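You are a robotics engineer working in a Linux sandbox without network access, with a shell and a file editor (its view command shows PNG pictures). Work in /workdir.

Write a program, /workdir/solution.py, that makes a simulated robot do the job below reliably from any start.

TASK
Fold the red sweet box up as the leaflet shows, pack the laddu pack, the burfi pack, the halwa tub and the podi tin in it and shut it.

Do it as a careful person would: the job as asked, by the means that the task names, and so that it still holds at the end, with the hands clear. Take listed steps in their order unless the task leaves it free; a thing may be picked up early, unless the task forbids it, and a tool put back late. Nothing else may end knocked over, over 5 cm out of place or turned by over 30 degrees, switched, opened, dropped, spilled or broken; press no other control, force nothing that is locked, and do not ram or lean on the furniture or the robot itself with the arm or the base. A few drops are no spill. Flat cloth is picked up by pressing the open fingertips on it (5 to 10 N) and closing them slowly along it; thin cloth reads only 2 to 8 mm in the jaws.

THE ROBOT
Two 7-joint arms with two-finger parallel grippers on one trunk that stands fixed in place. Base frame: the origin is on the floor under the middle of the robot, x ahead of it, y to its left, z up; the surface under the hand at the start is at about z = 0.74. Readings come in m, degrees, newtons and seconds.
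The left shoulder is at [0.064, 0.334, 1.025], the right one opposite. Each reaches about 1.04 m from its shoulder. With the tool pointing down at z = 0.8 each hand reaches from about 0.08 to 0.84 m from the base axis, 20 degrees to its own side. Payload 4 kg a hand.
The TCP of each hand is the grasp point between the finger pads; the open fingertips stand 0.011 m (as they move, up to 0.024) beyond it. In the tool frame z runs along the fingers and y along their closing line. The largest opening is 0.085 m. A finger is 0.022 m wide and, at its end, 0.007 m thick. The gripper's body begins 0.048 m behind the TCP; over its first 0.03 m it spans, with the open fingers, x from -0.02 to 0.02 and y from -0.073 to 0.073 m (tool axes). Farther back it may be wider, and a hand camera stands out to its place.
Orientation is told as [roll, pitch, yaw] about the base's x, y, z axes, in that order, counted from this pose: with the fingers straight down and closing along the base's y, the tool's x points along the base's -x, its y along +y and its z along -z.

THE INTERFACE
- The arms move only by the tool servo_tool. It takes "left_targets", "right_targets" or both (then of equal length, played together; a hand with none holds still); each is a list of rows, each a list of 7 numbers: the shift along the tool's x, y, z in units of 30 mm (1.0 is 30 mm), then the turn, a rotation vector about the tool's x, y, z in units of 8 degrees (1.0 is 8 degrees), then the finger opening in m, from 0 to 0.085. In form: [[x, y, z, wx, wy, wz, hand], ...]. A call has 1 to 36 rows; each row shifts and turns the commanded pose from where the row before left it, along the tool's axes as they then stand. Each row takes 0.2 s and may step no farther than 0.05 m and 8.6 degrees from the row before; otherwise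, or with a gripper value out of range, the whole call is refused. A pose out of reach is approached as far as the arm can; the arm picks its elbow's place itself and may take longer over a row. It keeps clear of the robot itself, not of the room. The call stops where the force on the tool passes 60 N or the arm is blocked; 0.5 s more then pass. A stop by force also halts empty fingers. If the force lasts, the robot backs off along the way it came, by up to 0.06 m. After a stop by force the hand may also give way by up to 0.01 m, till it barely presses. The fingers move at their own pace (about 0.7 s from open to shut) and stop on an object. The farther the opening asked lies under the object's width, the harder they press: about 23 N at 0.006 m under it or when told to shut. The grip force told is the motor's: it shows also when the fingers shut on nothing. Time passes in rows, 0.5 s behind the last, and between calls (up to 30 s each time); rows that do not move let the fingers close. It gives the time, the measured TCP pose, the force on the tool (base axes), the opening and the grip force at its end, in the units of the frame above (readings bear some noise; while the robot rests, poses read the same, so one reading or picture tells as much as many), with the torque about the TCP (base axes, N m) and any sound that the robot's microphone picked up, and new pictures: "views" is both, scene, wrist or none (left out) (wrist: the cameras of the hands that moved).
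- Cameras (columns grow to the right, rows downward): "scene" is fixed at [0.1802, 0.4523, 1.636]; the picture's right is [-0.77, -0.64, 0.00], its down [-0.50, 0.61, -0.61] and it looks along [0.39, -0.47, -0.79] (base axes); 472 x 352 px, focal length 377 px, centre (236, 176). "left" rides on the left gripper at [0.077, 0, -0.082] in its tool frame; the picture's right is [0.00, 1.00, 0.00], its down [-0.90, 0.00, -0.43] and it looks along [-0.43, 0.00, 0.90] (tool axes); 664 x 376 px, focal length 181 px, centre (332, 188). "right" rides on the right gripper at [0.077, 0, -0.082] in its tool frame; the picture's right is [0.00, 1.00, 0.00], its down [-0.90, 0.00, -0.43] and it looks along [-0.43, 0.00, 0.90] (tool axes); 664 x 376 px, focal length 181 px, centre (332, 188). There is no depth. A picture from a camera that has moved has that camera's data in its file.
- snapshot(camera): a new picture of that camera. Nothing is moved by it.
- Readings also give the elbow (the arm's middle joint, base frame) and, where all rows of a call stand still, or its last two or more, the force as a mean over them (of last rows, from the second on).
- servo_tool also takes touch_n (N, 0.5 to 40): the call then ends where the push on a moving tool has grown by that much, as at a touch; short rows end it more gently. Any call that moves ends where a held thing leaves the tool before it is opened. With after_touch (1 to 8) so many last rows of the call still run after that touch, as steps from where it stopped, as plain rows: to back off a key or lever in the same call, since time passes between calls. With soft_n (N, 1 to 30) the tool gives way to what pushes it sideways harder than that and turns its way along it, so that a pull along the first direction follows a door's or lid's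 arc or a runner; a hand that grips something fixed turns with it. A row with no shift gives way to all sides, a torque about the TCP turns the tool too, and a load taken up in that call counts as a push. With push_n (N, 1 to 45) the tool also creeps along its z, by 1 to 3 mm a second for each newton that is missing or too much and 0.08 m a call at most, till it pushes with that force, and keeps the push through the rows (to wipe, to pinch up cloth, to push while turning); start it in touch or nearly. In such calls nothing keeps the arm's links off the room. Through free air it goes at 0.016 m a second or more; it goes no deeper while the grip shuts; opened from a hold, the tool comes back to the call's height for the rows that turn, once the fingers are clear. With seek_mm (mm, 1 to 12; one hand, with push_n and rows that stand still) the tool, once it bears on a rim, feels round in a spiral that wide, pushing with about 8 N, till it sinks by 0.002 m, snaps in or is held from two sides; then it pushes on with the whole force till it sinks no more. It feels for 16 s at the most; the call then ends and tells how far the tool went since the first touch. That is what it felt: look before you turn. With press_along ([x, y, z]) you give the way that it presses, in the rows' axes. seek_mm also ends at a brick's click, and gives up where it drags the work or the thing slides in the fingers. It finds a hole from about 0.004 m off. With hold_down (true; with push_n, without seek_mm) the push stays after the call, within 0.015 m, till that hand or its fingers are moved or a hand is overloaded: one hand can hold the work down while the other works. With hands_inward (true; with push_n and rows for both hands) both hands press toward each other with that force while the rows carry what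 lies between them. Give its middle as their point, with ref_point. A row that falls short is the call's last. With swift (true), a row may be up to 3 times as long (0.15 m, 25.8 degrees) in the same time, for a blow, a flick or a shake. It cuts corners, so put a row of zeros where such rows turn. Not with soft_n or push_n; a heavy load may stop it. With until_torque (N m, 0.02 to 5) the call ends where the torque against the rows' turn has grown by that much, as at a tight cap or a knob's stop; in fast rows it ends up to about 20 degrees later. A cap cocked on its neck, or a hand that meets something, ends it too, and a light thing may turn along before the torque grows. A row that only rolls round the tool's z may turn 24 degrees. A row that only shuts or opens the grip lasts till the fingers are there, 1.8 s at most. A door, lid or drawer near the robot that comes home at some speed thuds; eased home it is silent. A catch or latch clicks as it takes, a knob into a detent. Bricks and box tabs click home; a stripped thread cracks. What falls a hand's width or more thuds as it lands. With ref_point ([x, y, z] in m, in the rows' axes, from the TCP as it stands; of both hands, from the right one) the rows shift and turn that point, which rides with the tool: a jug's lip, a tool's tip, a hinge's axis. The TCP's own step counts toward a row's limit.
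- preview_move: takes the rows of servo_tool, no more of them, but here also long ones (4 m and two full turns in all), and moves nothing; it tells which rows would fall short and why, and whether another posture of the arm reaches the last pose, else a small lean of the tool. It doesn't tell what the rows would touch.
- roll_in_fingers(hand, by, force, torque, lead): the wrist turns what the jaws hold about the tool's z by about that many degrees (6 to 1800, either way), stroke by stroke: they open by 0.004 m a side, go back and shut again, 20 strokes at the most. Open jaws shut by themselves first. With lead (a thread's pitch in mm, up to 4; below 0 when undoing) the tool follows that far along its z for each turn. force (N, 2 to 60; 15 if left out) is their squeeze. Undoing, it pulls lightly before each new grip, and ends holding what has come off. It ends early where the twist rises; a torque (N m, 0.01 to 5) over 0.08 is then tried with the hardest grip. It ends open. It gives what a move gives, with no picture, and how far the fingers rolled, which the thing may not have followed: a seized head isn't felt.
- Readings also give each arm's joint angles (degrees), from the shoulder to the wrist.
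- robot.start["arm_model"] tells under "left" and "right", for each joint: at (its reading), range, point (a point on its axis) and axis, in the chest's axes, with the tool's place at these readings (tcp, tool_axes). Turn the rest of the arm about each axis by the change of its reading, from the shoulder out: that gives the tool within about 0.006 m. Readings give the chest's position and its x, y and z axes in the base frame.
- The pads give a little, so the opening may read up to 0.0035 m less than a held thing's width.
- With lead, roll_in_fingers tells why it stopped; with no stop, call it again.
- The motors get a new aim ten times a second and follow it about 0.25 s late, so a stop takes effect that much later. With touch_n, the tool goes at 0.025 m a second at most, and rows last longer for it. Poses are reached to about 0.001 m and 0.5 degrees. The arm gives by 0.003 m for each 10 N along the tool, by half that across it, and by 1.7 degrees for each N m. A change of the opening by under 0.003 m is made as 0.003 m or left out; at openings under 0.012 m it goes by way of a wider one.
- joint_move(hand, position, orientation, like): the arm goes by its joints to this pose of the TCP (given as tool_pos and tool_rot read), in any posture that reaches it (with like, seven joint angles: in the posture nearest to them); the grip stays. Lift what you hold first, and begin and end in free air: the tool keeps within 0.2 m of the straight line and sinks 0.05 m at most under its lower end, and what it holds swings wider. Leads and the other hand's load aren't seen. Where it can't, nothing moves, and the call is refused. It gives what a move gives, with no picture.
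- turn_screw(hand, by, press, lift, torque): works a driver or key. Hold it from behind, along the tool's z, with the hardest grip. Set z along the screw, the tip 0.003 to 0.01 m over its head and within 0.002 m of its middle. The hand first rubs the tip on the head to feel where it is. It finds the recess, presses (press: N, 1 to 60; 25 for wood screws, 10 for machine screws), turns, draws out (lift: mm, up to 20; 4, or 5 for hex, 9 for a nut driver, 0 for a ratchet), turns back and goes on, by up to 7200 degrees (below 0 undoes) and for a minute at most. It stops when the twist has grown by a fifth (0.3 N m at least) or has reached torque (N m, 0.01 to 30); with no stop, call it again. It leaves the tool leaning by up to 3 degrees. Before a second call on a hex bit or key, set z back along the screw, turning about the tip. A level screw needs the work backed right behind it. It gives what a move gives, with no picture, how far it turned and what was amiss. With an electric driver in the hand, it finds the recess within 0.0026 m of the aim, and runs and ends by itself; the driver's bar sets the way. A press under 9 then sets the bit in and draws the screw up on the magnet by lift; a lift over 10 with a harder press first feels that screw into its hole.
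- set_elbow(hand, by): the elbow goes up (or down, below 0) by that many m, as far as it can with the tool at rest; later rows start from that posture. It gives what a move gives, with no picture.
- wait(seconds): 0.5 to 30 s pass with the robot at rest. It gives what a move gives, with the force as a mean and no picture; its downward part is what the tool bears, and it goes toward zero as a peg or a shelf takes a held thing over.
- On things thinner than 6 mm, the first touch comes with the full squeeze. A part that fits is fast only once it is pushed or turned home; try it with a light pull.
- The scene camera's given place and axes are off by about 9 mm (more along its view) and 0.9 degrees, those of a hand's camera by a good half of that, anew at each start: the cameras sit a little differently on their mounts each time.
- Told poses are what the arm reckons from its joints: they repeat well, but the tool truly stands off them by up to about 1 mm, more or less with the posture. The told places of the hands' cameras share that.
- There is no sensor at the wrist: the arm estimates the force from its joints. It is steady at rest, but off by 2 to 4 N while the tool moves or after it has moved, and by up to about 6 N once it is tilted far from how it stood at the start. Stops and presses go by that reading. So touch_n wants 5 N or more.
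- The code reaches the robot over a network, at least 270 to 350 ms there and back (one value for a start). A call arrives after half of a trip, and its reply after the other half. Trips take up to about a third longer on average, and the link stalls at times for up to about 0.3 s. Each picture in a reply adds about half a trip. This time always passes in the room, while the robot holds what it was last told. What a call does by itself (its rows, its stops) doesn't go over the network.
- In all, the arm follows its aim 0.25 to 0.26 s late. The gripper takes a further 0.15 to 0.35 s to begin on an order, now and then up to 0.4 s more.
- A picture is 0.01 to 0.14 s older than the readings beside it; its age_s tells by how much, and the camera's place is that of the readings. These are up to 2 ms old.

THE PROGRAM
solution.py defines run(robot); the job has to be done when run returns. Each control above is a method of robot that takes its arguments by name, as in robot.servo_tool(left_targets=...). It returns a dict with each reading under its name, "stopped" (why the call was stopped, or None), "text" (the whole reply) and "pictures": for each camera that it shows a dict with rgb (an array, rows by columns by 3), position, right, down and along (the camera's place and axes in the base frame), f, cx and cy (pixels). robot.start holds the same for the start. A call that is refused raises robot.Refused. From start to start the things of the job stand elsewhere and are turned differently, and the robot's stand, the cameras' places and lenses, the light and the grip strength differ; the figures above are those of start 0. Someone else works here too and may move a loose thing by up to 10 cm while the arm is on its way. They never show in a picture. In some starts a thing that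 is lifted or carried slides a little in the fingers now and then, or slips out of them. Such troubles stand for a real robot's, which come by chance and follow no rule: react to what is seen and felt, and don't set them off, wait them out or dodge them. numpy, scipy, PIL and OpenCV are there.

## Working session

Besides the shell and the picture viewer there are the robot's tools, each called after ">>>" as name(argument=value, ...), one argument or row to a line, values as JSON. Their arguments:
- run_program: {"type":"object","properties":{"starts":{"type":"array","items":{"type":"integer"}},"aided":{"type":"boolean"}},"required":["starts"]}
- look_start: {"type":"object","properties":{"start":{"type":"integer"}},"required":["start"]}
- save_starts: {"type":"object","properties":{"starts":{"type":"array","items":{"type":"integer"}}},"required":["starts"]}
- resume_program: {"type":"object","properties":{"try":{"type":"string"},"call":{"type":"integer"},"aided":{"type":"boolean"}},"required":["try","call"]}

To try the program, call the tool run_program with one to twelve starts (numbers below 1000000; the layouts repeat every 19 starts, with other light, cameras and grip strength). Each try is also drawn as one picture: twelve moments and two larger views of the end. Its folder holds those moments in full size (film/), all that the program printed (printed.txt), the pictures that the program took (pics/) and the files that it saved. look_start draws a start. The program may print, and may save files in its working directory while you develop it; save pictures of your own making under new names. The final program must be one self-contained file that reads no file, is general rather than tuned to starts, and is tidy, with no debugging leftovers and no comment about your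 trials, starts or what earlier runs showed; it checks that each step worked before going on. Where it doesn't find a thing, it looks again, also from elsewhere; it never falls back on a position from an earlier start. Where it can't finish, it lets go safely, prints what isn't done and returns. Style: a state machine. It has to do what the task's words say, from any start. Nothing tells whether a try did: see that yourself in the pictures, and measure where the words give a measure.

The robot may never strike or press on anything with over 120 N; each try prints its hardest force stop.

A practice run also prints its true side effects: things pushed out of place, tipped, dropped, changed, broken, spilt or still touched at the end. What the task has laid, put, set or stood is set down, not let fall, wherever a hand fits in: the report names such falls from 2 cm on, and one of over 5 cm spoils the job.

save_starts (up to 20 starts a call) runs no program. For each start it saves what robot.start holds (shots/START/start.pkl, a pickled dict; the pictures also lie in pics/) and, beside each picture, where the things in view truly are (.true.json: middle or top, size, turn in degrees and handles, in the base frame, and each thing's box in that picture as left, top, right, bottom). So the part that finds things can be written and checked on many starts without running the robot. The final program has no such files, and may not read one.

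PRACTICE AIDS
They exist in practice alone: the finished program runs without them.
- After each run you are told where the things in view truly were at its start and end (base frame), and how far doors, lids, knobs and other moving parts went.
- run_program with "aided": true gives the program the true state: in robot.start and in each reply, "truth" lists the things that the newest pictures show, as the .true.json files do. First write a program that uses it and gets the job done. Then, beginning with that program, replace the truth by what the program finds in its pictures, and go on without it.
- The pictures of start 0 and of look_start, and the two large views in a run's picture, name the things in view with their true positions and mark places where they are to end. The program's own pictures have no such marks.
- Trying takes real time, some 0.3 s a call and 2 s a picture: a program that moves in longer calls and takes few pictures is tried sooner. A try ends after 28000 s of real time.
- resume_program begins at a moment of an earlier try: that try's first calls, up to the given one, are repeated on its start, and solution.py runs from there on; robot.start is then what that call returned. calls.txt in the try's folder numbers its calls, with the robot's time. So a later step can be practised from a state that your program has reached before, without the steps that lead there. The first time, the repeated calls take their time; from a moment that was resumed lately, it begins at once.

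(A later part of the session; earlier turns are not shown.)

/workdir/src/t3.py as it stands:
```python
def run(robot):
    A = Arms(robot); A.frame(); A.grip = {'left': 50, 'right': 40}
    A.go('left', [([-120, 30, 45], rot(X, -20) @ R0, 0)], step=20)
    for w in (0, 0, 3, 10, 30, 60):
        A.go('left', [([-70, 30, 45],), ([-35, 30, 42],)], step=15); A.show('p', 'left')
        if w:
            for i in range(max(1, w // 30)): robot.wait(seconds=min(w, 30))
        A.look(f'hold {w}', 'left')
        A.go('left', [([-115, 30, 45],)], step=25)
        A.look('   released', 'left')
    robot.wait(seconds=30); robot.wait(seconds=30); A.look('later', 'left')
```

```bash
cd /workdir
cd /workdir/src && cat > core.py <<'EOF'
import math
from collections import namedtuple

import cv2
import numpy as np
from scipy.optimize import least_squares
from scipy.spatial.transform import Rotation

X, Y, Z = np.eye(3)
TOOL_DOWN = np.diag([-1.0, 1.0, -1.0])
HANDS = ("left", "right")
OPEN = 85.0


def vec(*values):
    return np.array(values, float)


def sind(angle):
    return np.sin(np.radians(angle))


def cosd(angle):
    return np.cos(np.radians(angle))


def wrap(angle):
    return (angle + 180.0) % 360.0 - 180.0


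def turn(rotvec_deg):
    return Rotation.from_rotvec(np.asarray(rotvec_deg, float), degrees=True).as_matrix()


def tip_reach(opening):
    """How far the fingertips stand beyond the TCP at this opening."""
    link = 57.15
    swing = sind(-5.85) + opening / 2 / link
    return 24.0 - link * (cosd(5.85) - math.sqrt(1 - swing * swing))


def attitude_matrix(attitude):
    """Tool axes for (yaw, lean of the wrist toward +x, lean toward +y), in degrees."""
    yaw, lean_x, lean_y = attitude
    return turn((-lean_y, lean_x, 0)) @ turn(Z * yaw) @ TOOL_DOWN


def matrix_attitude(axes):
    up = -axes[:, 2]
    side = math.hypot(up[0], up[1])
    lean = up[:2] * math.degrees(math.atan2(side, up[2])) / max(side, 1e-9)
    flat = turn((-lean[1], lean[0], 0)).T @ axes @ TOOL_DOWN
    return vec(math.degrees(math.atan2(flat[1, 0], flat[0, 0])), *lean)


class Frame:
    """An upright frame on the table: origin in base mm, yaw in degrees."""

    def __init__(self, x, y, z, yaw):
        self.origin, self.yaw = vec(x, y, z), yaw
        self.axes = turn(Z * yaw)

    def to_base(self, points):
        return np.asarray(points, float) @ self.axes.T + self.origin

    def to_local(self, points):
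        return (np.asarray(points, float) - self.origin) @ self.axes

    def attitude(self, attitude):
        return vec(attitude[0] + self.yaw, *(self.axes[:2, :2] @ np.asarray(attitude[1:], float)))

    def way(self, tip=None, attitude=None, opening=None, speed=None):
        return Way(None if tip is None else self.to_base(tip),
                   None if attitude is None else self.attitude(attitude), opening, speed)


# A waypoint of the point between the fingertips; None keeps the value before. Speed is in mm a row.
Way = namedtuple("Way", "tip attitude opening speed", defaults=(None,) * 4)
STILL = Way()


class Arms:
    """Turns waypoints into servo rows and keeps track of each hand's commanded pose."""

    ROW_SHIFT, ROW_TURN, MAX_ROWS = 47.0, 8.3, 36

    def __init__(self, robot):
        self.robot = robot
        self.reading = dict(robot.start)
        self.opening = {hand: min(OPEN, self.gap(hand)) for hand in HANDS}
        self.aim = {hand: self.pose(hand) for hand in HANDS}

    def pose(self, hand):
        axes = Rotation.from_euler("xyz", self.reading[hand + "_tool_rot"], degrees=True).as_matrix()
        return 1000 * vec(*self.reading[hand + "_tool_pos"]), axes @ TOOL_DOWN

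    def gap(self, hand):
        return 1000 * self.reading[hand + "_opening"]

    def tip(self, hand):
        place, axes = self.pose(hand)
        return place + axes[:, 2] * tip_reach(min(OPEN, self.gap(hand)))

    def aimed_tip(self, hand):
        place, axes = self.aim[hand]
        return place + axes[:, 2] * tip_reach(self.opening[hand])

    def force(self, hand):
        return vec(*self.reading[hand + "_ft_force"])

    def _steps(self, paths):
        """Cuts the hands' paths into rows that run together: (TCP, axes, opening) for each."""
        now = {h: (self.aimed_tip(h), matrix_attitude(self.aim[h][1]), self.opening[h]) for h in paths}
        steps = {h: [] for h in paths}
        for i in range(max(map(len, paths.values()))):
            goal, count = {}, 1
            for h, path in paths.items():
                way = path[i] if i < len(path) else STILL
                goal[h] = tuple(old if new is None else np.asarray(new, float) for old, new in zip(now[h], way))
                shift = np.linalg.norm(goal[h][0] - now[h][0])
                swing = np.linalg.norm(goal[h][1] - now[h][1])
                grow = abs(tip_reach(goal[h][2]) - tip_reach(now[h][2]))
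                count = max(count, math.ceil(shift / (way.speed or self.ROW_SHIFT)), math.ceil(swing / self.ROW_TURN),
                            math.ceil((shift + grow + 0.42 * swing) / self.ROW_SHIFT))
            for h in paths:
                for share in np.arange(1, count + 1) / count:
                    tip, attitude, opening = (a + (b - a) * share for a, b in zip(now[h], goal[h]))
                    axes = attitude_matrix(attitude)
                    steps[h].append((tip - axes[:, 2] * tip_reach(opening), axes, float(opening)))
            now = goal
        return steps

    def move(self, left=None, right=None, **options):
        """Plays the paths. Returns why the motion was stopped, or None."""
        steps = self._steps({h: path for h, path in zip(HANDS, (left, right)) if path})
        total = len(next(iter(steps.values())))
        for first in range(0, total, self.MAX_ROWS):
            part = {h: s[first:first + self.MAX_ROWS] for h, s in steps.items()}
            rows = {h + "_targets": self._rows(self.aim[h], s) for h, s in part.items()}
            self.note(self.robot.servo_tool(**rows, **options))
            stopped = self.reading["stopped"]
            for h, s in part.items():
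                self.aim[h] = self._aim_after_stop(h, s, stopped) if stopped else s[-1][:2]
                self.opening[h] = s[self._stop_row(stopped, len(s))][2]
            if stopped:
                return stopped
        return None

    def go(self, hand, *path, **options):
        return self.move(**{hand: path}, **options)

    @staticmethod
    def _rows(start, steps):
        rows, (place, axes) = [], start
        for new_place, new_axes, opening in steps:
            swing = Rotation.from_matrix(axes.T @ new_axes).as_rotvec(degrees=True)
            rows.append([*map(float, axes.T @ (new_place - place) / 30), *map(float, swing / 8), opening / 1000])
            place, axes = new_place, new_axes
        return rows

    def _stop_row(self, stopped, count):
        words = self.reading["text"].partition("stopped in row ")[2].split()
        number = words[0].strip(":") if stopped and words else ""
        return min(int(number), count) - 1 if number.isdigit() else count - 1

    def _aim_after_stop(self, hand, steps, stopped):
        place, axes = self.pose(hand)
        if "on the row's line" not in self.reading["text"]:
            return place, axes
        corners = [self.aim[hand][0]] + [step[0] for step in steps[:self._stop_row(stopped, len(steps)) + 1]]
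        best = None
        for a, b, step in zip(corners, corners[1:], steps):
            share = np.clip((place - a) @ (b - a) / max((b - a) @ (b - a), 1e-9), 0, 1)
            point = a + (b - a) * share
            if best is None or np.linalg.norm(point - place) <= np.linalg.norm(best[0] - place):
                best = point, step[1]
        return best

    def note(self, reply):
        self.reading.update(reply)

    def wait(self, seconds):
        self.note(self.robot.wait(seconds=seconds))
EOF
cat > dbg.py <<'EOF'


# ---------------------------------------------------------------- development aids
np.set_printoptions(precision=1, suppress=True, linewidth=200)


class Dev(Arms):
    def __init__(s, robot):
        s.ang = {}; s.things = {}
        super().__init__(robot)
        s.note(robot.start)
        s.F = s.true_frame()

    def note(s, r):
        super().note(r)
        for t in r.get('truth') or []:
            s.things[t['name']] = t
            if 'now' in t: s.ang[t['name'][14:]] = t['now']
        extra = [l for l in r['text'].split('\n') if not l.startswith(('clock', 'left_', 'right_', 'chest', 'left joints', 'right joints', 'stops so far')) and 'as much as was asked' not in l]
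        if extra: print('   !', ' | '.join(extra)[:300])

    def true_frame(s):
        b = s.things['red sweet box']
        return Frame(b['centre'][0] * 1000, b['centre'][1] * 1000, 740, b['yaw'] + 90)

    def show(s, tag, h):
        F = s.F
        print(f"{tag} t={s.reading['clock']} {h[0]} tip", F.to_local(s.tip(h)), 'aim', F.to_local(s.aimed_tip(h)), 'F', s.force(h) @ F.axes, 'g %.1f' % s.gap(h))

    def look(s, tag, *cams):
        s.ang = {}
        for c in cams: s.note(s.robot.snapshot(camera=c))
        short = lambda n: ''.join(w[0] for w in n.split()).upper() if n != 'lid' else 'lid'
        b = s.things['red sweet box']
        print(tag, 'box', s.F.to_local(np.array(b['centre']) * 1000), 'yaw', b['yaw'] + 90 - s.F.yaw, 'tilt', b['tilt'], ' '.join(f'{short(k)}={v:.0f}' for k, v in sorted(s.ang.items()) if abs(v) > 0.5))

    def W(s, *a, **k): return s.F.way(*a, **k)

    def touch(s, h, depth=25, n=6):
        s.go(h, Way(s.aimed_tip(h) - Z * depth), touch_n=n)
        return s.tip(h)

    def press(s, h, newtons):
        base = s.force(h)[2]
        for i in range(3):
            miss = newtons - (s.force(h)[2] - base)
            if abs(miss) < 3: break
            s.go(h, Way(s.aimed_tip(h) - Z * miss * 0.28, speed=4), STILL, STILL)
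        s.show('press', h)

    def drag(s, h, target, at=(10, 0), att=(0, 0, 0)):
        s.go(h, s.W((*at, 120), att, OPEN), s.W((*at, 15)))
        s.touch(h); s.press(h, 12)
        z = s.aimed_tip(h)[2] - 740
        s.go(h, target.way((*at, z), att, speed=15), STILL)
        s.go(h, target.way((*at, 60)))
        s.F = target; s.look('dragged', h); s.F = s.true_frame()
EOF
cat > t4.py <<'EOF'

def edge_lift(A, h, hinge, out, length, att, top=55, pre=9.0):
    """hinge: (u,v) point on the crease, out: unit direction to the free edge"""
    F = A.F; hinge = vec(*hinge, 0); out = vec(*out, 0)
    start = hinge + out * (length + 11 + 7)
    A.go(h, A.W(start + Z * 60, att, 0), A.W(start + Z * 8))
    z = F.to_local(A.touch(h, 14, 5))[2]
    A.go(h, A.W(start - out * 16 + Z * z), touch_n=5); A.show('edge', h)
    p = F.to_local(A.aimed_tip(h))
    r = length - pre; c = p - out * length
    path = [A.W(c + out * r, speed=4)] + [A.W(c + out * r * cosd(a) + Z * r * sind(a)) for a in range(4, top + 1, 4)]
    A.go(h, *path, STILL); A.show('lifted', h)
    A.look('lifted', h)
    A.wait(1.5)
    A.go(h, A.W(c + out * (length + 20) + Z * (r * sind(top) + 12)))
    A.look('released', h)

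def run(robot):
    A = Dev(robot)
    A.drag('left', Frame(340, 245, 740, 0))
    A.move(left=[A.W((290, 0, 80), (0, 0, 0), 0)], right=[A.W((-25, -100, 200), (90, 0, -25), 30), A.W((-25, 0, 20))])
    A.touch('right'); A.press('right', 40)
    edge_lift(A, 'left', (228, 0), (1, 0), 48, (0, 0, 0))
    A.show('holder', 'right')
    A.go('left', A.W((295, 30, 40), (-90, 0, 0)), A.W((295, 30, 6)))
    for a in (0, 10, 20, 30, 45, 60, 75):
        r = 205 - a * 0.3
        A.go('left', A.W((59 + 7 + r * cosd(a), 30, 6 + r * sind(a)), speed=10), STILL); A.show(f'arc {a}', 'left')
        A.look('', 'left', 'scene')
EOF
cat core.py dbg.py t4.py > ../solution.py
```

```text
(no output)
```

>>> run_program(
  starts=[12],
  aided=true,
)

```text
start 12: the program ran to its end; ended at 64 s after 42 calls; force stops 0; side effects: sweet box is still touched; picture: runs/011_start12/film.png
truly, at the start (base frame, m): red sweet box middle [0.425, 0.23, 0.741], turned -90.0 degrees; laddu pack middle [0.313, -0.153, 0.758], turned 95.0 degrees; red sweet box inside top [0.429, 0.23, 0.743], turned -90.0 degrees; burfi pack middle [0.396, -0.062, 0.758], turned 95.0 degrees; halwa tub middle [0.306, -0.067, 0.758], turned 95.0 degrees; podi tin middle [0.403, -0.149, 0.758], turned 95.0 degrees; red sweet box back wall middle [0.511, 0.23, 0.741], turned to -0.0 degrees (shut 90.0, open 0.0); red sweet box left back ear middle [0.509, 0.351, 0.741], turned to 0.0 degrees (shut 90.0, open 0.0); red sweet box left outer wall middle [0.424, 0.356, 0.741], turned to -0.0 degrees (shut 90.0, open 0.0); red sweet box left wall top middle [0.424, 0.386, 0.741], turned to 0.0 degrees (shut 90.0, open 0.0); red sweet box front wall middle [0.338, 0.229, 0.741], turned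 to 0.0 degrees (shut 90.0, open 0.0); red sweet box lid middle [0.596, 0.23, 0.741], turned to -0.0 degrees (shut 90.0, open 0.0); red sweet box left lid wing middle [0.597, 0.337, 0.741], turned to 0.0 degrees (shut 90.0, open 0.0); red sweet box left inner wall middle [0.424, 0.417, 0.741], turned to 0.0 degrees (shut 90.0, open 0.0); red sweet box left front ear middle [0.339, 0.35, 0.741], turned to -0.0 degrees (shut 90.0, open 0.0); red sweet box right back ear middle [0.51, 0.109, 0.741], turned to 0.0 degrees (shut 90.0, open 0.0)
truly, at the end (base frame, m): red sweet box middle [0.339, 0.242, 0.742], turned -92.0 degrees; laddu pack middle [0.313, -0.153, 0.758], turned 95.0 degrees; red sweet box inside top [0.343, 0.242, 0.743], turned -92.0 degrees; burfi pack middle [0.396, -0.062, 0.758], turned 95.0 degrees; halwa tub middle [0.306, -0.067, 0.758], turned 95.0 degrees; podi tin middle [0.403, -0.149, 0.758], turned 95.0 degrees; red sweet box front wall middle [0.252, 0.245, 0.742], turned to 0.1 degrees (shut 90.0, open 0.0); red sweet box back wall middle [0.425, 0.24, 0.742], turned to -0.0 degrees (shut 90.0, open 0.0); red sweet box right outer wall middle [0.335, 0.116, 0.742], turned to 0.0 degrees (shut 90.0, open 0.0); red sweet box left outer wall middle [0.342, 0.368, 0.742], turned to -0.0 degrees (shut 90.0, open 0.0); red sweet box right front ear middle [0.25, 0.124, 0.742], turned to 0.0 degrees (shut 90.0, open 0.0); red sweet box left front ear middle [0.257, 0.366, 0.742], turned to 0.1 degrees (shut 90.0, open 0.0); red sweet box right back ear middle [0.42, 0.119, 0.742], turned to 0.1 degrees (shut 90.0, open 0.0); red sweet box right wall top middle [0.334, 0.085, 0.742], turned to -0.0 degrees (shut 90.0, open 0.0); red sweet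 box left wall top middle [0.343, 0.399, 0.742], turned to 0.0 degrees (shut 90.0, open 0.0); red sweet box right inner wall middle [0.333, 0.055, 0.742], turned to -0.0 degrees (shut 90.0, open 0.0)
truly, parts that move: red sweet box back wall turns from 90 (shut) to 0 (open) degrees: -0 at the start, -0 to -0 on the way, -0 at the end; red sweet box left back ear turns from 90 (shut) to 0 (open) degrees: 0 at the start, 0 to 0.1 on the way, 0.1 at the end; red sweet box left outer wall turns from 90 (shut) to 0 (open) degrees: -0 at the start, -0 to -0 on the way, -0 at the end; red sweet box left wall top turns from 90 (shut) to 0 (open) degrees: 0 at the start, 0 to 0 on the way, 0 at the end; red sweet box front wall turns from 90 (shut) to 0 (open) degrees: 0 at the start, 0 to 0.1 on the way, 0.1 at the end; red sweet box lid turns from 90 (shut) to 0 (open) degrees: -0 at the start, -0 to -0 on the way, 0 at the end; red sweet box left lid wing turns from 90 (shut) to 0 (open) degrees: 0 at the start, 0 to 0 on the way, 0 at the end; red sweet box left inner wall turns from 90 (shut) to 0 (open) degrees: 0 at the start, 0 to 0 on the way, 0 at the end
press t=6.8 l tip [ 9.6 -0.3  2.5] aim [10.   0.  -2.2] F [-4.9  2.3 12.1] g 85.5
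   ! stopped in row 2 (left hand): the held thing left the tool; the commanded pose is now the measured one
   ! taken
dragged box [13. -4.  2.] yaw -2.0 tilt 0 
press t=25.0 r tip [-24.    4.1   5.7] aim [-25.   -0.  -14.9] F [-3.4 -5.6 29.6] g 35.5
edge t=30.1 l tip [283.7   0.5   0.3] aim [283.7   0.    0.2] F [-1.8  1.5 -1.4] g 0.0
lifted t=34.4 l tip [259.5   1.1  30.5] aim [259.7   0.   30.9] F [-0.6  0.8 -0.2] g 0.0
   ! taken
lifted box [-14.    0.5   2. ] yaw 0.0 tilt 0 
   ! taken
released box [-14.    0.5   2. ] yaw 0.0 tilt 0 
holder t=38.6 r tip [-24.7   5.1   8.2] aim [-25.   -0.  -14.9] F [-0.8 -0.7 -0.1] g 28.5
   ! left hand out of reach, approached as far as the arm can: row 6 (row 6: joint 7 at its end (1 is at the shoulder); short by 0.002 m and 7.0 degrees)
arc 0 t=43.9 l tip [283.1  -2.8  41.8] aim [271.  30.   6.] F [-0.5  1.3  0.6] g 0.0
   ! taken
   ! taken
 box [-14.    0.5   2. ] yaw 0.0 tilt 0 
arc 10 t=46.9 l tip [278.6  -7.4  76.7] aim [264.9  30.   41.1] F [-2.6  0.9 -1.2] g 0.0
   ! taken
   ! taken
 box [-14.    0.5   2. ] yaw 0.0 tilt 0 
arc 20 t=49.8 l tip [271.4 -15.8 109.5] aim [253.   30.   74.1] F [-2.5  1.8  0.3] g 0.0
   ! taken
   ! taken
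 box [-14.    0.5   2. ] yaw 0.0 tilt 0 
arc 30 t=52.9 l tip [259.3 -28.6 139.7] aim [235.7  30.  104. ] F [-1.4  1.2 -0.2] g 0.0
   ! taken
   ! taken
 box [-14.    0.5   2. ] yaw 0.0 tilt 0 
arc 45 t=56.2 l tip [236.4 -53.8 176.8] aim [201.4  30.  141.4] F [-1.9  1.7  0.1] g 0.0
   ! taken
   ! taken
 box [-14.    0.5   2. ] yaw 0.0 tilt 0 
arc 60 t=59.3 l tip [208.2 -85.  203.4] aim [159.5  30.  167.9] F [-1.7  1.5 -1.2] g 0.0
   ! taken
   ! taken
 box [-14.    0.5   2. ] yaw 0.0 tilt 0 
arc 75 t=62.4 l tip [ 176.5 -118.7  218.1] aim [113.2  30.  182.3] F [-0.7  0.4 -1.8] g 0.0
   ! taken
   ! taken
 box [-14.    0.5   2. ] yaw 0.0 tilt 0
```

```bash
cd /workdir && ls -la . src runs && cat src/core.py && cat src/dbg.py && cat src/t4.py
```

```text
.:
total 48
drwxr-xr-x  8 agent agent  4096 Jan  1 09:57 .
drwxr-xr-x 22 root  root   4096 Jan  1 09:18 ..
drwxr-xr-x  2 agent agent  4096 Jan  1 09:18 pics
drwxr-xr-x 12 agent agent  4096 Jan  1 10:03 runs
drwxr-xr-x 21 agent agent  4096 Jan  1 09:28 shots
-rw-r--r--  1 agent agent 10912 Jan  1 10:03 solution.py
drwxr-xr-x  2 agent agent  4096 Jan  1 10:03 src
drwxr-xr-x  3 agent agent  4096 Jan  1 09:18 start0
drwxr-xr-x  2 agent agent  4096 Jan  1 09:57 work

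runs:
total 48
drwxr-xr-x 12 agent agent 4096 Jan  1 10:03 .
drwxr-xr-x  8 agent agent 4096 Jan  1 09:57 ..
drwxr-xr-x  4 agent agent 4096 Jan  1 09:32 002_start12
drwxr-xr-x  4 agent agent 4096 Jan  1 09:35 003_start2
drwxr-xr-x  4 agent agent 4096 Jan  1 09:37 004_start2
drwxr-xr-x  4 agent agent 4096 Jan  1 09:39 005_start2
drwxr-xr-x  4 agent agent 4096 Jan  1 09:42 006_start2
drwxr-xr-x  4 agent agent 4096 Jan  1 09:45 007_start2
drwxr-xr-x  4 agent agent 4096 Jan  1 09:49 008_start2
drwxr-xr-x  4 agent agent 4096 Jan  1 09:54 009_start2
drwxr-xr-x  4 agent agent 4096 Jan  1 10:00 010_start2
drwxr-xr-x  4 agent agent 4096 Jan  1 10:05 011_start12

src:
total 48
drwxr-xr-x 2 agent agent 4096 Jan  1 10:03 .
drwxr-xr-x 8 agent agent 4096 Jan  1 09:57 ..
-rw-r--r-- 1 agent agent 1854 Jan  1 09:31 base0.py
-rw-r--r-- 1 agent agent 7148 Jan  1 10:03 core.py
-rw-r--r-- 1 agent agent 2347 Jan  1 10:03 dbg.py
-rw-r--r-- 1 agent agent 4750 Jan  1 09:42 dev.py
-rw-r--r-- 1 agent agent 1015 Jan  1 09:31 t1.py
-rw-r--r-- 1 agent agent 1071 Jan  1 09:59 t2.py
-rw-r--r-- 1 agent agent  566 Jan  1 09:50 t3.py
-rw-r--r-- 1 agent agent 1417 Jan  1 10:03 t4.py
import math
from collections import namedtuple

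import cv2
import numpy as np
from scipy.optimize import least_squares
from scipy.spatial.transform import Rotation

X, Y, Z = np.eye(3)
TOOL_DOWN = np.diag([-1.0, 1.0, -1.0])
HANDS = ("left", "right")
OPEN = 85.0


def vec(*values):
    return np.array(values, float)


def sind(angle):
    return np.sin(np.radians(angle))


def cosd(angle):
    return np.cos(np.radians(angle))


def wrap(angle):
    return (angle + 180.0) % 360.0 - 180.0


def turn(rotvec_deg):
    return Rotation.from_rotvec(np.asarray(rotvec_deg, float), degrees=True).as_matrix()


def tip_reach(opening):
    """How far the fingertips stand beyond the TCP at this opening."""
    link = 57.15
    swing = sind(-5.85) + opening / 2 / link
    return 24.0 - link * (cosd(5.85) - math.sqrt(1 - swing * swing))


def attitude_matrix(attitude):
    """Tool axes for (yaw, lean of the wrist toward +x, lean toward +y), in degrees."""
    yaw, lean_x, lean_y = attitude
    return turn((-lean_y, lean_x, 0)) @ turn(Z * yaw) @ TOOL_DOWN


def matrix_attitude(axes):
    up = -axes[:, 2]
    side = math.hypot(up[0], up[1])
    lean = up[:2] * math.degrees(math.atan2(side, up[2])) / max(side, 1e-9)
    flat = turn((-lean[1], lean[0], 0)).T @ axes @ TOOL_DOWN
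    return vec(math.degrees(math.atan2(flat[1, 0], flat[0, 0])), *lean)


class Frame:
    """An upright frame on the table: origin in base mm, yaw in degrees."""

    def __init__(self, x, y, z, yaw):
        self.origin, self.yaw = vec(x, y, z), yaw
        self.axes = turn(Z * yaw)

    def to_base(self, points):
        return np.asarray(points, float) @ self.axes.T + self.origin

    def to_local(self, points):
        return (np.asarray(points, float) - self.origin) @ self.axes

    def attitude(self, attitude):
        return vec(attitude[0] + self.yaw, *(self.axes[:2, :2] @ np.asarray(attitude[1:], float)))

    def way(self, tip=None, attitude=None, opening=None, speed=None):
        return Way(None if tip is None else self.to_base(tip),
                   None if attitude is None else self.attitude(attitude), opening, speed)


# A waypoint of the point between the fingertips; None keeps the value before. Speed is in mm a row.
Way = namedtuple("Way", "tip attitude opening speed", defaults=(None,) * 4)
STILL = Way()


class Arms:
    """Turns waypoints into servo rows and keeps track of each hand's commanded pose."""

    ROW_SHIFT, ROW_TURN, MAX_ROWS = 47.0, 8.3, 36

    def __init__(self, robot):
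        self.robot = robot
        self.reading = dict(robot.start)
        self.opening = {hand: min(OPEN, self.gap(hand)) for hand in HANDS}
        self.aim = {hand: self.pose(hand) for hand in HANDS}

    def pose(self, hand):
        axes = Rotation.from_euler("xyz", self.reading[hand + "_tool_rot"], degrees=True).as_matrix()
        return 1000 * vec(*self.reading[hand + "_tool_pos"]), axes @ TOOL_DOWN

    def gap(self, hand):
        return 1000 * self.reading[hand + "_opening"]

    def tip(self, hand):
        place, axes = self.pose(hand)
        return place + axes[:, 2] * tip_reach(min(OPEN, self.gap(hand)))

    def aimed_tip(self, hand):
        place, axes = self.aim[hand]
        return place + axes[:, 2] * tip_reach(self.opening[hand])

    def force(self, hand):
        return vec(*self.reading[hand + "_ft_force"])

    def _steps(self, paths):
        """Cuts the hands' paths into rows that run together: (TCP, axes, opening) for each."""
        now = {h: (self.aimed_tip(h), matrix_attitude(self.aim[h][1]), self.opening[h]) for h in paths}
        steps = {h: [] for h in paths}
        for i in range(max(map(len, paths.values()))):
            goal, count = {}, 1
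            for h, path in paths.items():
                way = path[i] if i < len(path) else STILL
                goal[h] = tuple(old if new is None else np.asarray(new, float) for old, new in zip(now[h], way))
                shift = np.linalg.norm(goal[h][0] - now[h][0])
                swing = np.linalg.norm(goal[h][1] - now[h][1])
                grow = abs(tip_reach(goal[h][2]) - tip_reach(now[h][2]))
                count = max(count, math.ceil(shift / (way.speed or self.ROW_SHIFT)), math.ceil(swing / self.ROW_TURN),
                            math.ceil((shift + grow + 0.42 * swing) / self.ROW_SHIFT))
            for h in paths:
                for share in np.arange(1, count + 1) / count:
                    tip, attitude, opening = (a + (b - a) * share for a, b in zip(now[h], goal[h]))
                    axes = attitude_matrix(attitude)
                    steps[h].append((tip - axes[:, 2] * tip_reach(opening), axes, float(opening)))
            now = goal
        return steps

    def move(self, left=None, right=None, **options):
        """Plays the paths. Returns why the motion was stopped, or None."""
        steps = self._steps({h: path for h, path in zip(HANDS, (left, right)) if path})
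        total = len(next(iter(steps.values())))
        for first in range(0, total, self.MAX_ROWS):
            part = {h: s[first:first + self.MAX_ROWS] for h, s in steps.items()}
            rows = {h + "_targets": self._rows(self.aim[h], s) for h, s in part.items()}
            self.note(self.robot.servo_tool(**rows, **options))
            stopped = self.reading["stopped"]
            for h, s in part.items():
                self.aim[h] = self._aim_after_stop(h, s, stopped) if stopped else s[-1][:2]
                self.opening[h] = s[self._stop_row(stopped, len(s))][2]
            if stopped:
                return stopped
        return None

    def go(self, hand, *path, **options):
        return self.move(**{hand: path}, **options)

    @staticmethod
    def _rows(start, steps):
        rows, (place, axes) = [], start
        for new_place, new_axes, opening in steps:
            swing = Rotation.from_matrix(axes.T @ new_axes).as_rotvec(degrees=True)
            rows.append([*map(float, axes.T @ (new_place - place) / 30), *map(float, swing / 8), opening / 1000])
            place, axes = new_place, new_axes
        return rows

    def _stop_row(self, stopped, count):
        words = self.reading["text"].partition("stopped in row ")[2].split()
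        number = words[0].strip(":") if stopped and words else ""
        return min(int(number), count) - 1 if number.isdigit() else count - 1

    def _aim_after_stop(self, hand, steps, stopped):
        place, axes = self.pose(hand)
        if "on the row's line" not in self.reading["text"]:
            return place, axes
        corners = [self.aim[hand][0]] + [step[0] for step in steps[:self._stop_row(stopped, len(steps)) + 1]]
        best = None
        for a, b, step in zip(corners, corners[1:], steps):
            share = np.clip((place - a) @ (b - a) / max((b - a) @ (b - a), 1e-9), 0, 1)
            point = a + (b - a) * share
            if best is None or np.linalg.norm(point - place) <= np.linalg.norm(best[0] - place):
                best = point, step[1]
        return best

    def note(self, reply):
        self.reading.update(reply)

    def wait(self, seconds):
        self.note(self.robot.wait(seconds=seconds))


# ---------------------------------------------------------------- development aids
np.set_printoptions(precision=1, suppress=True, linewidth=200)


class Dev(Arms):
    def __init__(s, robot):
        s.ang = {}; s.things = {}
        super().__init__(robot)
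        s.note(robot.start)
        s.F = s.true_frame()

    def note(s, r):
        super().note(r)
        for t in r.get('truth') or []:
            s.things[t['name']] = t
            if 'now' in t: s.ang[t['name'][14:]] = t['now']
        extra = [l for l in r['text'].split('\n') if not l.startswith(('clock', 'left_', 'right_', 'chest', 'left joints', 'right joints', 'stops so far')) and 'as much as was asked' not in l]
        if extra: print('   !', ' | '.join(extra)[:300])

    def true_frame(s):
        b = s.things['red sweet box']
        return Frame(b['centre'][0] * 1000, b['centre'][1] * 1000, 740, b['yaw'] + 90)

    def show(s, tag, h):
        F = s.F
        print(f"{tag} t={s.reading['clock']} {h[0]} tip", F.to_local(s.tip(h)), 'aim', F.to_local(s.aimed_tip(h)), 'F', s.force(h) @ F.axes, 'g %.1f' % s.gap(h))

    def look(s, tag, *cams):
        s.ang = {}
        for c in cams: s.note(s.robot.snapshot(camera=c))
        short = lambda n: ''.join(w[0] for w in n.split()).upper() if n != 'lid' else 'lid'
        b = s.things['red sweet box']
        print(tag, 'box', s.F.to_local(np.array(b['centre']) * 1000), 'yaw', b['yaw'] + 90 - s.F.yaw, 'tilt', b['tilt'], ' '.join(f'{short(k)}={v:.0f}' for k, v in sorted(s.ang.items()) if abs(v) > 0.5))

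    def W(s, *a, **k): return s.F.way(*a, **k)

    def touch(s, h, depth=25, n=6):
        s.go(h, Way(s.aimed_tip(h) - Z * depth), touch_n=n)
        return s.tip(h)

    def press(s, h, newtons):
        base = s.force(h)[2]
        for i in range(3):
            miss = newtons - (s.force(h)[2] - base)
            if abs(miss) < 3: break
            s.go(h, Way(s.aimed_tip(h) - Z * miss * 0.28, speed=4), STILL, STILL)
        s.show('press', h)

    def drag(s, h, target, at=(10, 0), att=(0, 0, 0)):
        s.go(h, s.W((*at, 120), att, OPEN), s.W((*at, 15)))
        s.touch(h); s.press(h, 12)
        z = s.aimed_tip(h)[2] - 740
        s.go(h, target.way((*at, z), att, speed=15), STILL)
        s.go(h, target.way((*at, 60)))
        s.F = target; s.look('dragged', h); s.F = s.true_frame()

def edge_lift(A, h, hinge, out, length, att, top=55, pre=9.0):
    """hinge: (u,v) point on the crease, out: unit direction to the free edge"""
    F = A.F; hinge = vec(*hinge, 0); out = vec(*out, 0)
    start = hinge + out * (length + 11 + 7)
    A.go(h, A.W(start + Z * 60, att, 0), A.W(start + Z * 8))
    z = F.to_local(A.touch(h, 14, 5))[2]
    A.go(h, A.W(start - out * 16 + Z * z), touch_n=5); A.show('edge', h)
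    p = F.to_local(A.aimed_tip(h))
    r = length - pre; c = p - out * length
    path = [A.W(c + out * r, speed=4)] + [A.W(c + out * r * cosd(a) + Z * r * sind(a)) for a in range(4, top + 1, 4)]
    A.go(h, *path, STILL); A.show('lifted', h)
    A.look('lifted', h)
    A.wait(1.5)
    A.go(h, A.W(c + out * (length + 20) + Z * (r * sind(top) + 12)))
    A.look('released', h)

def run(robot):
    A = Dev(robot)
    A.drag('left', Frame(340, 245, 740, 0))
    A.move(left=[A.W((290, 0, 80), (0, 0, 0), 0)], right=[A.W((-25, -100, 200), (90, 0, -25), 30), A.W((-25, 0, 20))])
    A.touch('right'); A.press('right', 40)
    edge_lift(A, 'left', (228, 0), (1, 0), 48, (0, 0, 0))
    A.show('holder', 'right')
    A.go('left', A.W((295, 30, 40), (-90, 0, 0)), A.W((295, 30, 6)))
    for a in (0, 10, 20, 30, 45, 60, 75):
        r = 205 - a * 0.3
        A.go('left', A.W((59 + 7 + r * cosd(a), 30, 6 + r * sind(a)), speed=10), STILL); A.show(f'arc {a}', 'left')
        A.look('', 'left', 'scene')
```

View /workdir/start0/pics/000_left.png

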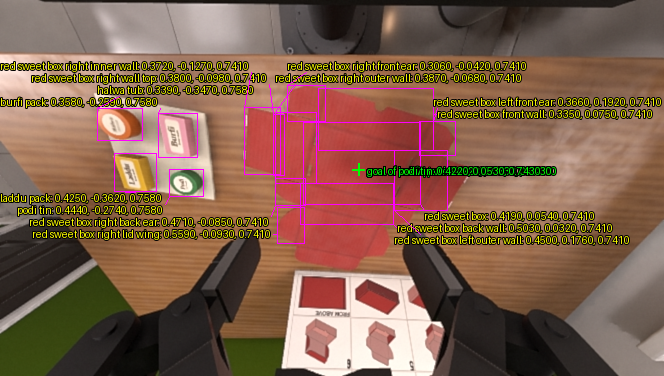

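View /workdir/start0/pics/000_scene.png

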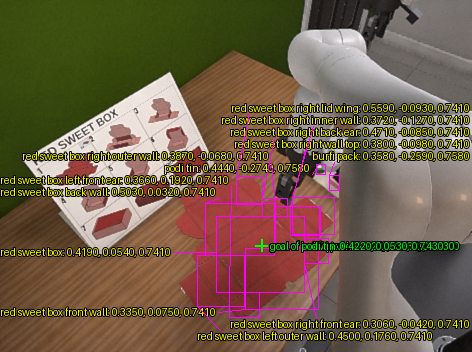

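```bash
cd /workdir && ls work runs/011_start12 runs/011_start12/pics runs/011_start12/film | head -120 && cat runs/011_start12/printed.txt | head -60 && cat work/vis.py && cat shots/0/pics/000_left.true.json | head -c 5000
```

```text
runs/011_start12:
calls.txt
film
film.png
pics
printed.txt
solution.py

runs/011_start12/film:
00_0s.png
01_5s.png
02_17s.png
03_23s.png
04_28s.png
05_42s.png
06_45s.png
07_51s.png
08_54s.png
09_57s.png
10_63s.png
11_64s.png

runs/011_start12/pics:
000_left.json
000_left.png
000_right.json
000_right.png
000_scene.json
000_scene.png
008_left.json
008_left.png
023_left.json
023_left.png
026_left.json
026_left.png
030_left.json
030_left.png
031_scene.json
031_scene.png
033_left.json
033_left.png
034_scene.json
034_scene.png
036_left.json
036_left.png
037_scene.json
037_scene.png
039_left.json
039_left.png
040_scene.json
040_scene.png
042_left.json
042_left.png
043_scene.json
043_scene.png
045_left.json
045_left.png
046_scene.json
046_scene.png
048_left.json
048_left.png
049_scene.json
049_scene.png

work:
close.png
leaf.png
lefts.png
maps.png
r1.png
scenes.png
vis.py
press t=6.8 l tip [ 9.6 -0.3  2.5] aim [10.   0.  -2.2] F [-4.9  2.3 12.1] g 85.5
   ! stopped in row 2 (left hand): the held thing left the tool; the commanded pose is now the measured one
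   ! taken
dragged box [13. -4.  2.] yaw -2.0 tilt 0 
press t=25.0 r tip [-24.    4.1   5.7] aim [-25.   -0.  -14.9] F [-3.4 -5.6 29.6] g 35.5
edge t=30.1 l tip [283.7   0.5   0.3] aim [283.7   0.    0.2] F [-1.8  1.5 -1.4] g 0.0
lifted t=34.4 l tip [259.5   1.1  30.5] aim [259.7   0.   30.9] F [-0.6  0.8 -0.2] g 0.0
   ! taken
lifted box [-14.    0.5   2. ] yaw 0.0 tilt 0 
   ! taken
released box [-14.    0.5   2. ] yaw 0.0 tilt 0 
holder t=38.6 r tip [-24.7   5.1   8.2] aim [-25.   -0.  -14.9] F [-0.8 -0.7 -0.1] g 28.5
   ! left hand out of reach, approached as far as the arm can: row 6 (row 6: joint 7 at its end (1 is at the shoulder); short by 0.002 m and 7.0 degrees)
arc 0 t=43.9 l tip [283.1  -2.8  41.8] aim [271.  30.   6.] F [-0.5  1.3  0.6] g 0.0
   ! taken
   ! taken
 box [-14.    0.5   2. ] yaw 0.0 tilt 0 
arc 10 t=46.9 l tip [278.6  -7.4  76.7] aim [264.9  30.   41.1] F [-2.6  0.9 -1.2] g 0.0
   ! taken
   ! taken
 box [-14.    0.5   2. ] yaw 0.0 tilt 0 
arc 20 t=49.8 l tip [271.4 -15.8 109.5] aim [253.   30.   74.1] F [-2.5  1.8  0.3] g 0.0
   ! taken
   ! taken
 box [-14.    0.5   2. ] yaw 0.0 tilt 0 
arc 30 t=52.9 l tip [259.3 -28.6 139.7] aim [235.7  30.  104. ] F [-1.4  1.2 -0.2] g 0.0
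   ! taken
   ! taken
 box [-14.    0.5   2. ] yaw 0.0 tilt 0 
arc 45 t=56.2 l tip [236.4 -53.8 176.8] aim [201.4  30.  141.4] F [-1.9  1.7  0.1] g 0.0
   ! taken
   ! taken
 box [-14.    0.5   2. ] yaw 0.0 tilt 0 
arc 60 t=59.3 l tip [208.2 -85.  203.4] aim [159.5  30.  167.9] F [-1.7  1.5 -1.2] g 0.0
   ! taken
   ! taken
 box [-14.    0.5   2. ] yaw 0.0 tilt 0 
arc 75 t=62.4 l tip [ 176.5 -118.7  218.1] aim [113.2  30.  182.3] F [-0.7  0.4 -1.8] g 0.0
   ! taken
   ! taken
 box [-14.    0.5   2. ] yaw 0.0 tilt 0 
import numpy as np, cv2, json
from PIL import Image
def load(path):
    d=json.load(open(path.replace('.png','.json')))
    d={k:(np.array(v) if isinstance(v,list) else v) for k,v in d.items()}
    d['rgb']=np.array(Image.open(path).convert('RGB')); return d
def proj(c,P):
    q=np.asarray(P,float)-c['position']; z=q@c['along']
    return np.stack([c['cx']+c['f']*(q@c['right'])/z, c['cy']+c['f']*(q@c['down'])/z],-1)
def rect(c,x0,x1,y0,y1,z,res):
    xs=np.arange(x1,x0,-res); ys=np.arange(y1,y0,-res)
    P=np.stack([*np.meshgrid(xs,ys,indexing='ij'),np.full((len(xs),len(ys)),z)],-1)
    uv=(proj(c,P)-0.5).astype(np.float32)
    return cv2.remap(c['rgb'],uv[...,0],uv[...,1],cv2.INTER_CUBIC)
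{"time_s": 0.0, "things": [{"name": "red sweet box", "centre": [0.419, 0.054, 0.741], "size": [0.196, 0.118, 0.003], "yaw": -104.0, "tilt": 0, "foot_top_z": [0.74, 0.743], "box": [303, 122, 420, 204]}, {"name": "laddu pack", "centre": [0.425, -0.362, 0.758], "size": [0.064, 0.04, 0.02], "yaw": 170.0, "tilt": 0, "foot_top_z": [0.748, 0.768], "box": [114, 153, 156, 191]}, {"name": "red sweet box inside", "top": [0.422, 0.053, 0.743], "size": [0.152, 0.091], "yaw": -104.0}, {"name": "burfi pack", "centre": [0.358, -0.259, 0.758], "size": [0.064, 0.04, 0.02], "yaw": 170.0, "tilt": 0, "foot_top_z": [0.748, 0.768], "box": [158, 113, 197, 157]}, {"name": "halwa tub", "centre": [0.339, -0.347, 0.758], "size": [0.048, 0.048, 0.021], "yaw": 170.0, "tilt": 0, "foot_top_z": [0.748, 0.769], "box": [97, 108, 142, 140]}, {"name": "podi tin", "centre": [0.444, -0.274, 0.758], "size": [0.048, 0.048, 0.021], "yaw": 170.0, "tilt": 0, "foot_top_z": [0.748, 0.769], "box": [169, 169, 203, 196]}, {"name": "red sweet box right outer wall", "centre": [0.387, -0.068, 0.741], "moves": "turns", "axis": [-0.97, 0.25, 0.0], "pivot": [0.394, -0.041, 0.741], "now": -0.0, "shut_open": [90.0, 0.0], "box": [275, 112, 316, 183]}, {"name": "red sweet box right front ear", "centre": [0.306, -0.042, 0.741], "handles": [[0.305, -0.063, 0.741]], "moves": "turns", "axis": [-0.97, 0.25, 0.0], "pivot": [0.31, -0.016, 0.741], "now": -0.0, "shut_open": [90.0, 0.0], "box": [287, 85, 325, 121]}, {"name": "red sweet box front wall", "centre": [0.335, 0.075, 0.741], "moves": "turns", "axis": [0.25, 0.97, 0.0], "pivot": [0.361, 0.068, 0.741], "now": 0.0, "shut_open": [90.0, 0.0], "box": [318, 88, 433, 150]}, {"name": "red sweet box right wall top", "centre": [0.38, -0.098, 0.741], "moves": "turns", "axis": [-0.97, 0.25,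 0.0], "pivot": [0.38, -0.095, 0.741], "now": 0.0, "shut_open": [90.0, 0.0], "box": [273, 114, 284, 175]}, {"name": "red sweet box right back ear", "centre": [0.471, -0.085, 0.741], "handles": [[0.462, -0.104, 0.741]], "moves": "turns", "axis": [-0.97, 0.25, 0.0], "pivot": [0.479, -0.06, 0.741], "now": 0.0, "shut_open": [90.0, 0.0], "box": [275, 178, 305, 205]}, {"name": "red sweet box right inner wall", "centre": [0.372, -0.127, 0.741], "handles": [[0.367, -0.146, 0.741]], "moves": "turns", "axis": [-0.97, 0.25, 0.0], "pivot": [0.379, -0.101, 0.741], "now": 0.0, "shut_open": [90.0, 0.0], "box": [244, 107, 280, 174]}, {"name": "red sweet box back wall", "centre": [0.503, 0.032, 0.741], "moves": "turns", "axis": [-0.25, -0.97, 0.0], "pivot": [0.476, 0.039, 0.741], "now": -0.0, "shut_open": [90.0, 0.0], "box": [300, 183, 393, 224]}, {"name": "red sweet box left outer wall", "centre": [0.45, 0.176, 0.741], "moves": "turns", "axis": [0.97, -0.25, 0.0], "pivot": [0.443, 0.149, 0.741], "now": -0.0, "shut_open": [90.0, 0.0], "box": [394, 150, 447, 210]}, {"name": "red sweet box left front ear", "centre": [0.366, 0.192, 0.741], "handles": [[0.375, 0.211, 0.741]], "moves": "turns", "axis": [0.97, -0.25, 0.0], "pivot": [0.358, 0.167, 0.741], "now": -0.0, "shut_open": [90.0, 0.0], "box": [419, 121, 455, 155]}, {"name": "red sweet box right lid wing", "centre": [0.559, -0.093, 0.741], "handles": [[0.567, -0.114, 0.741]], "moves": "turns", "axis": [-0.97, 0.25, 0.0], "pivot": [0.561, -0.073, 0.741], "now": 0.0, "shut_open": [90.0, 0.0], "box": [277, 207, 304, 243]}]}
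```

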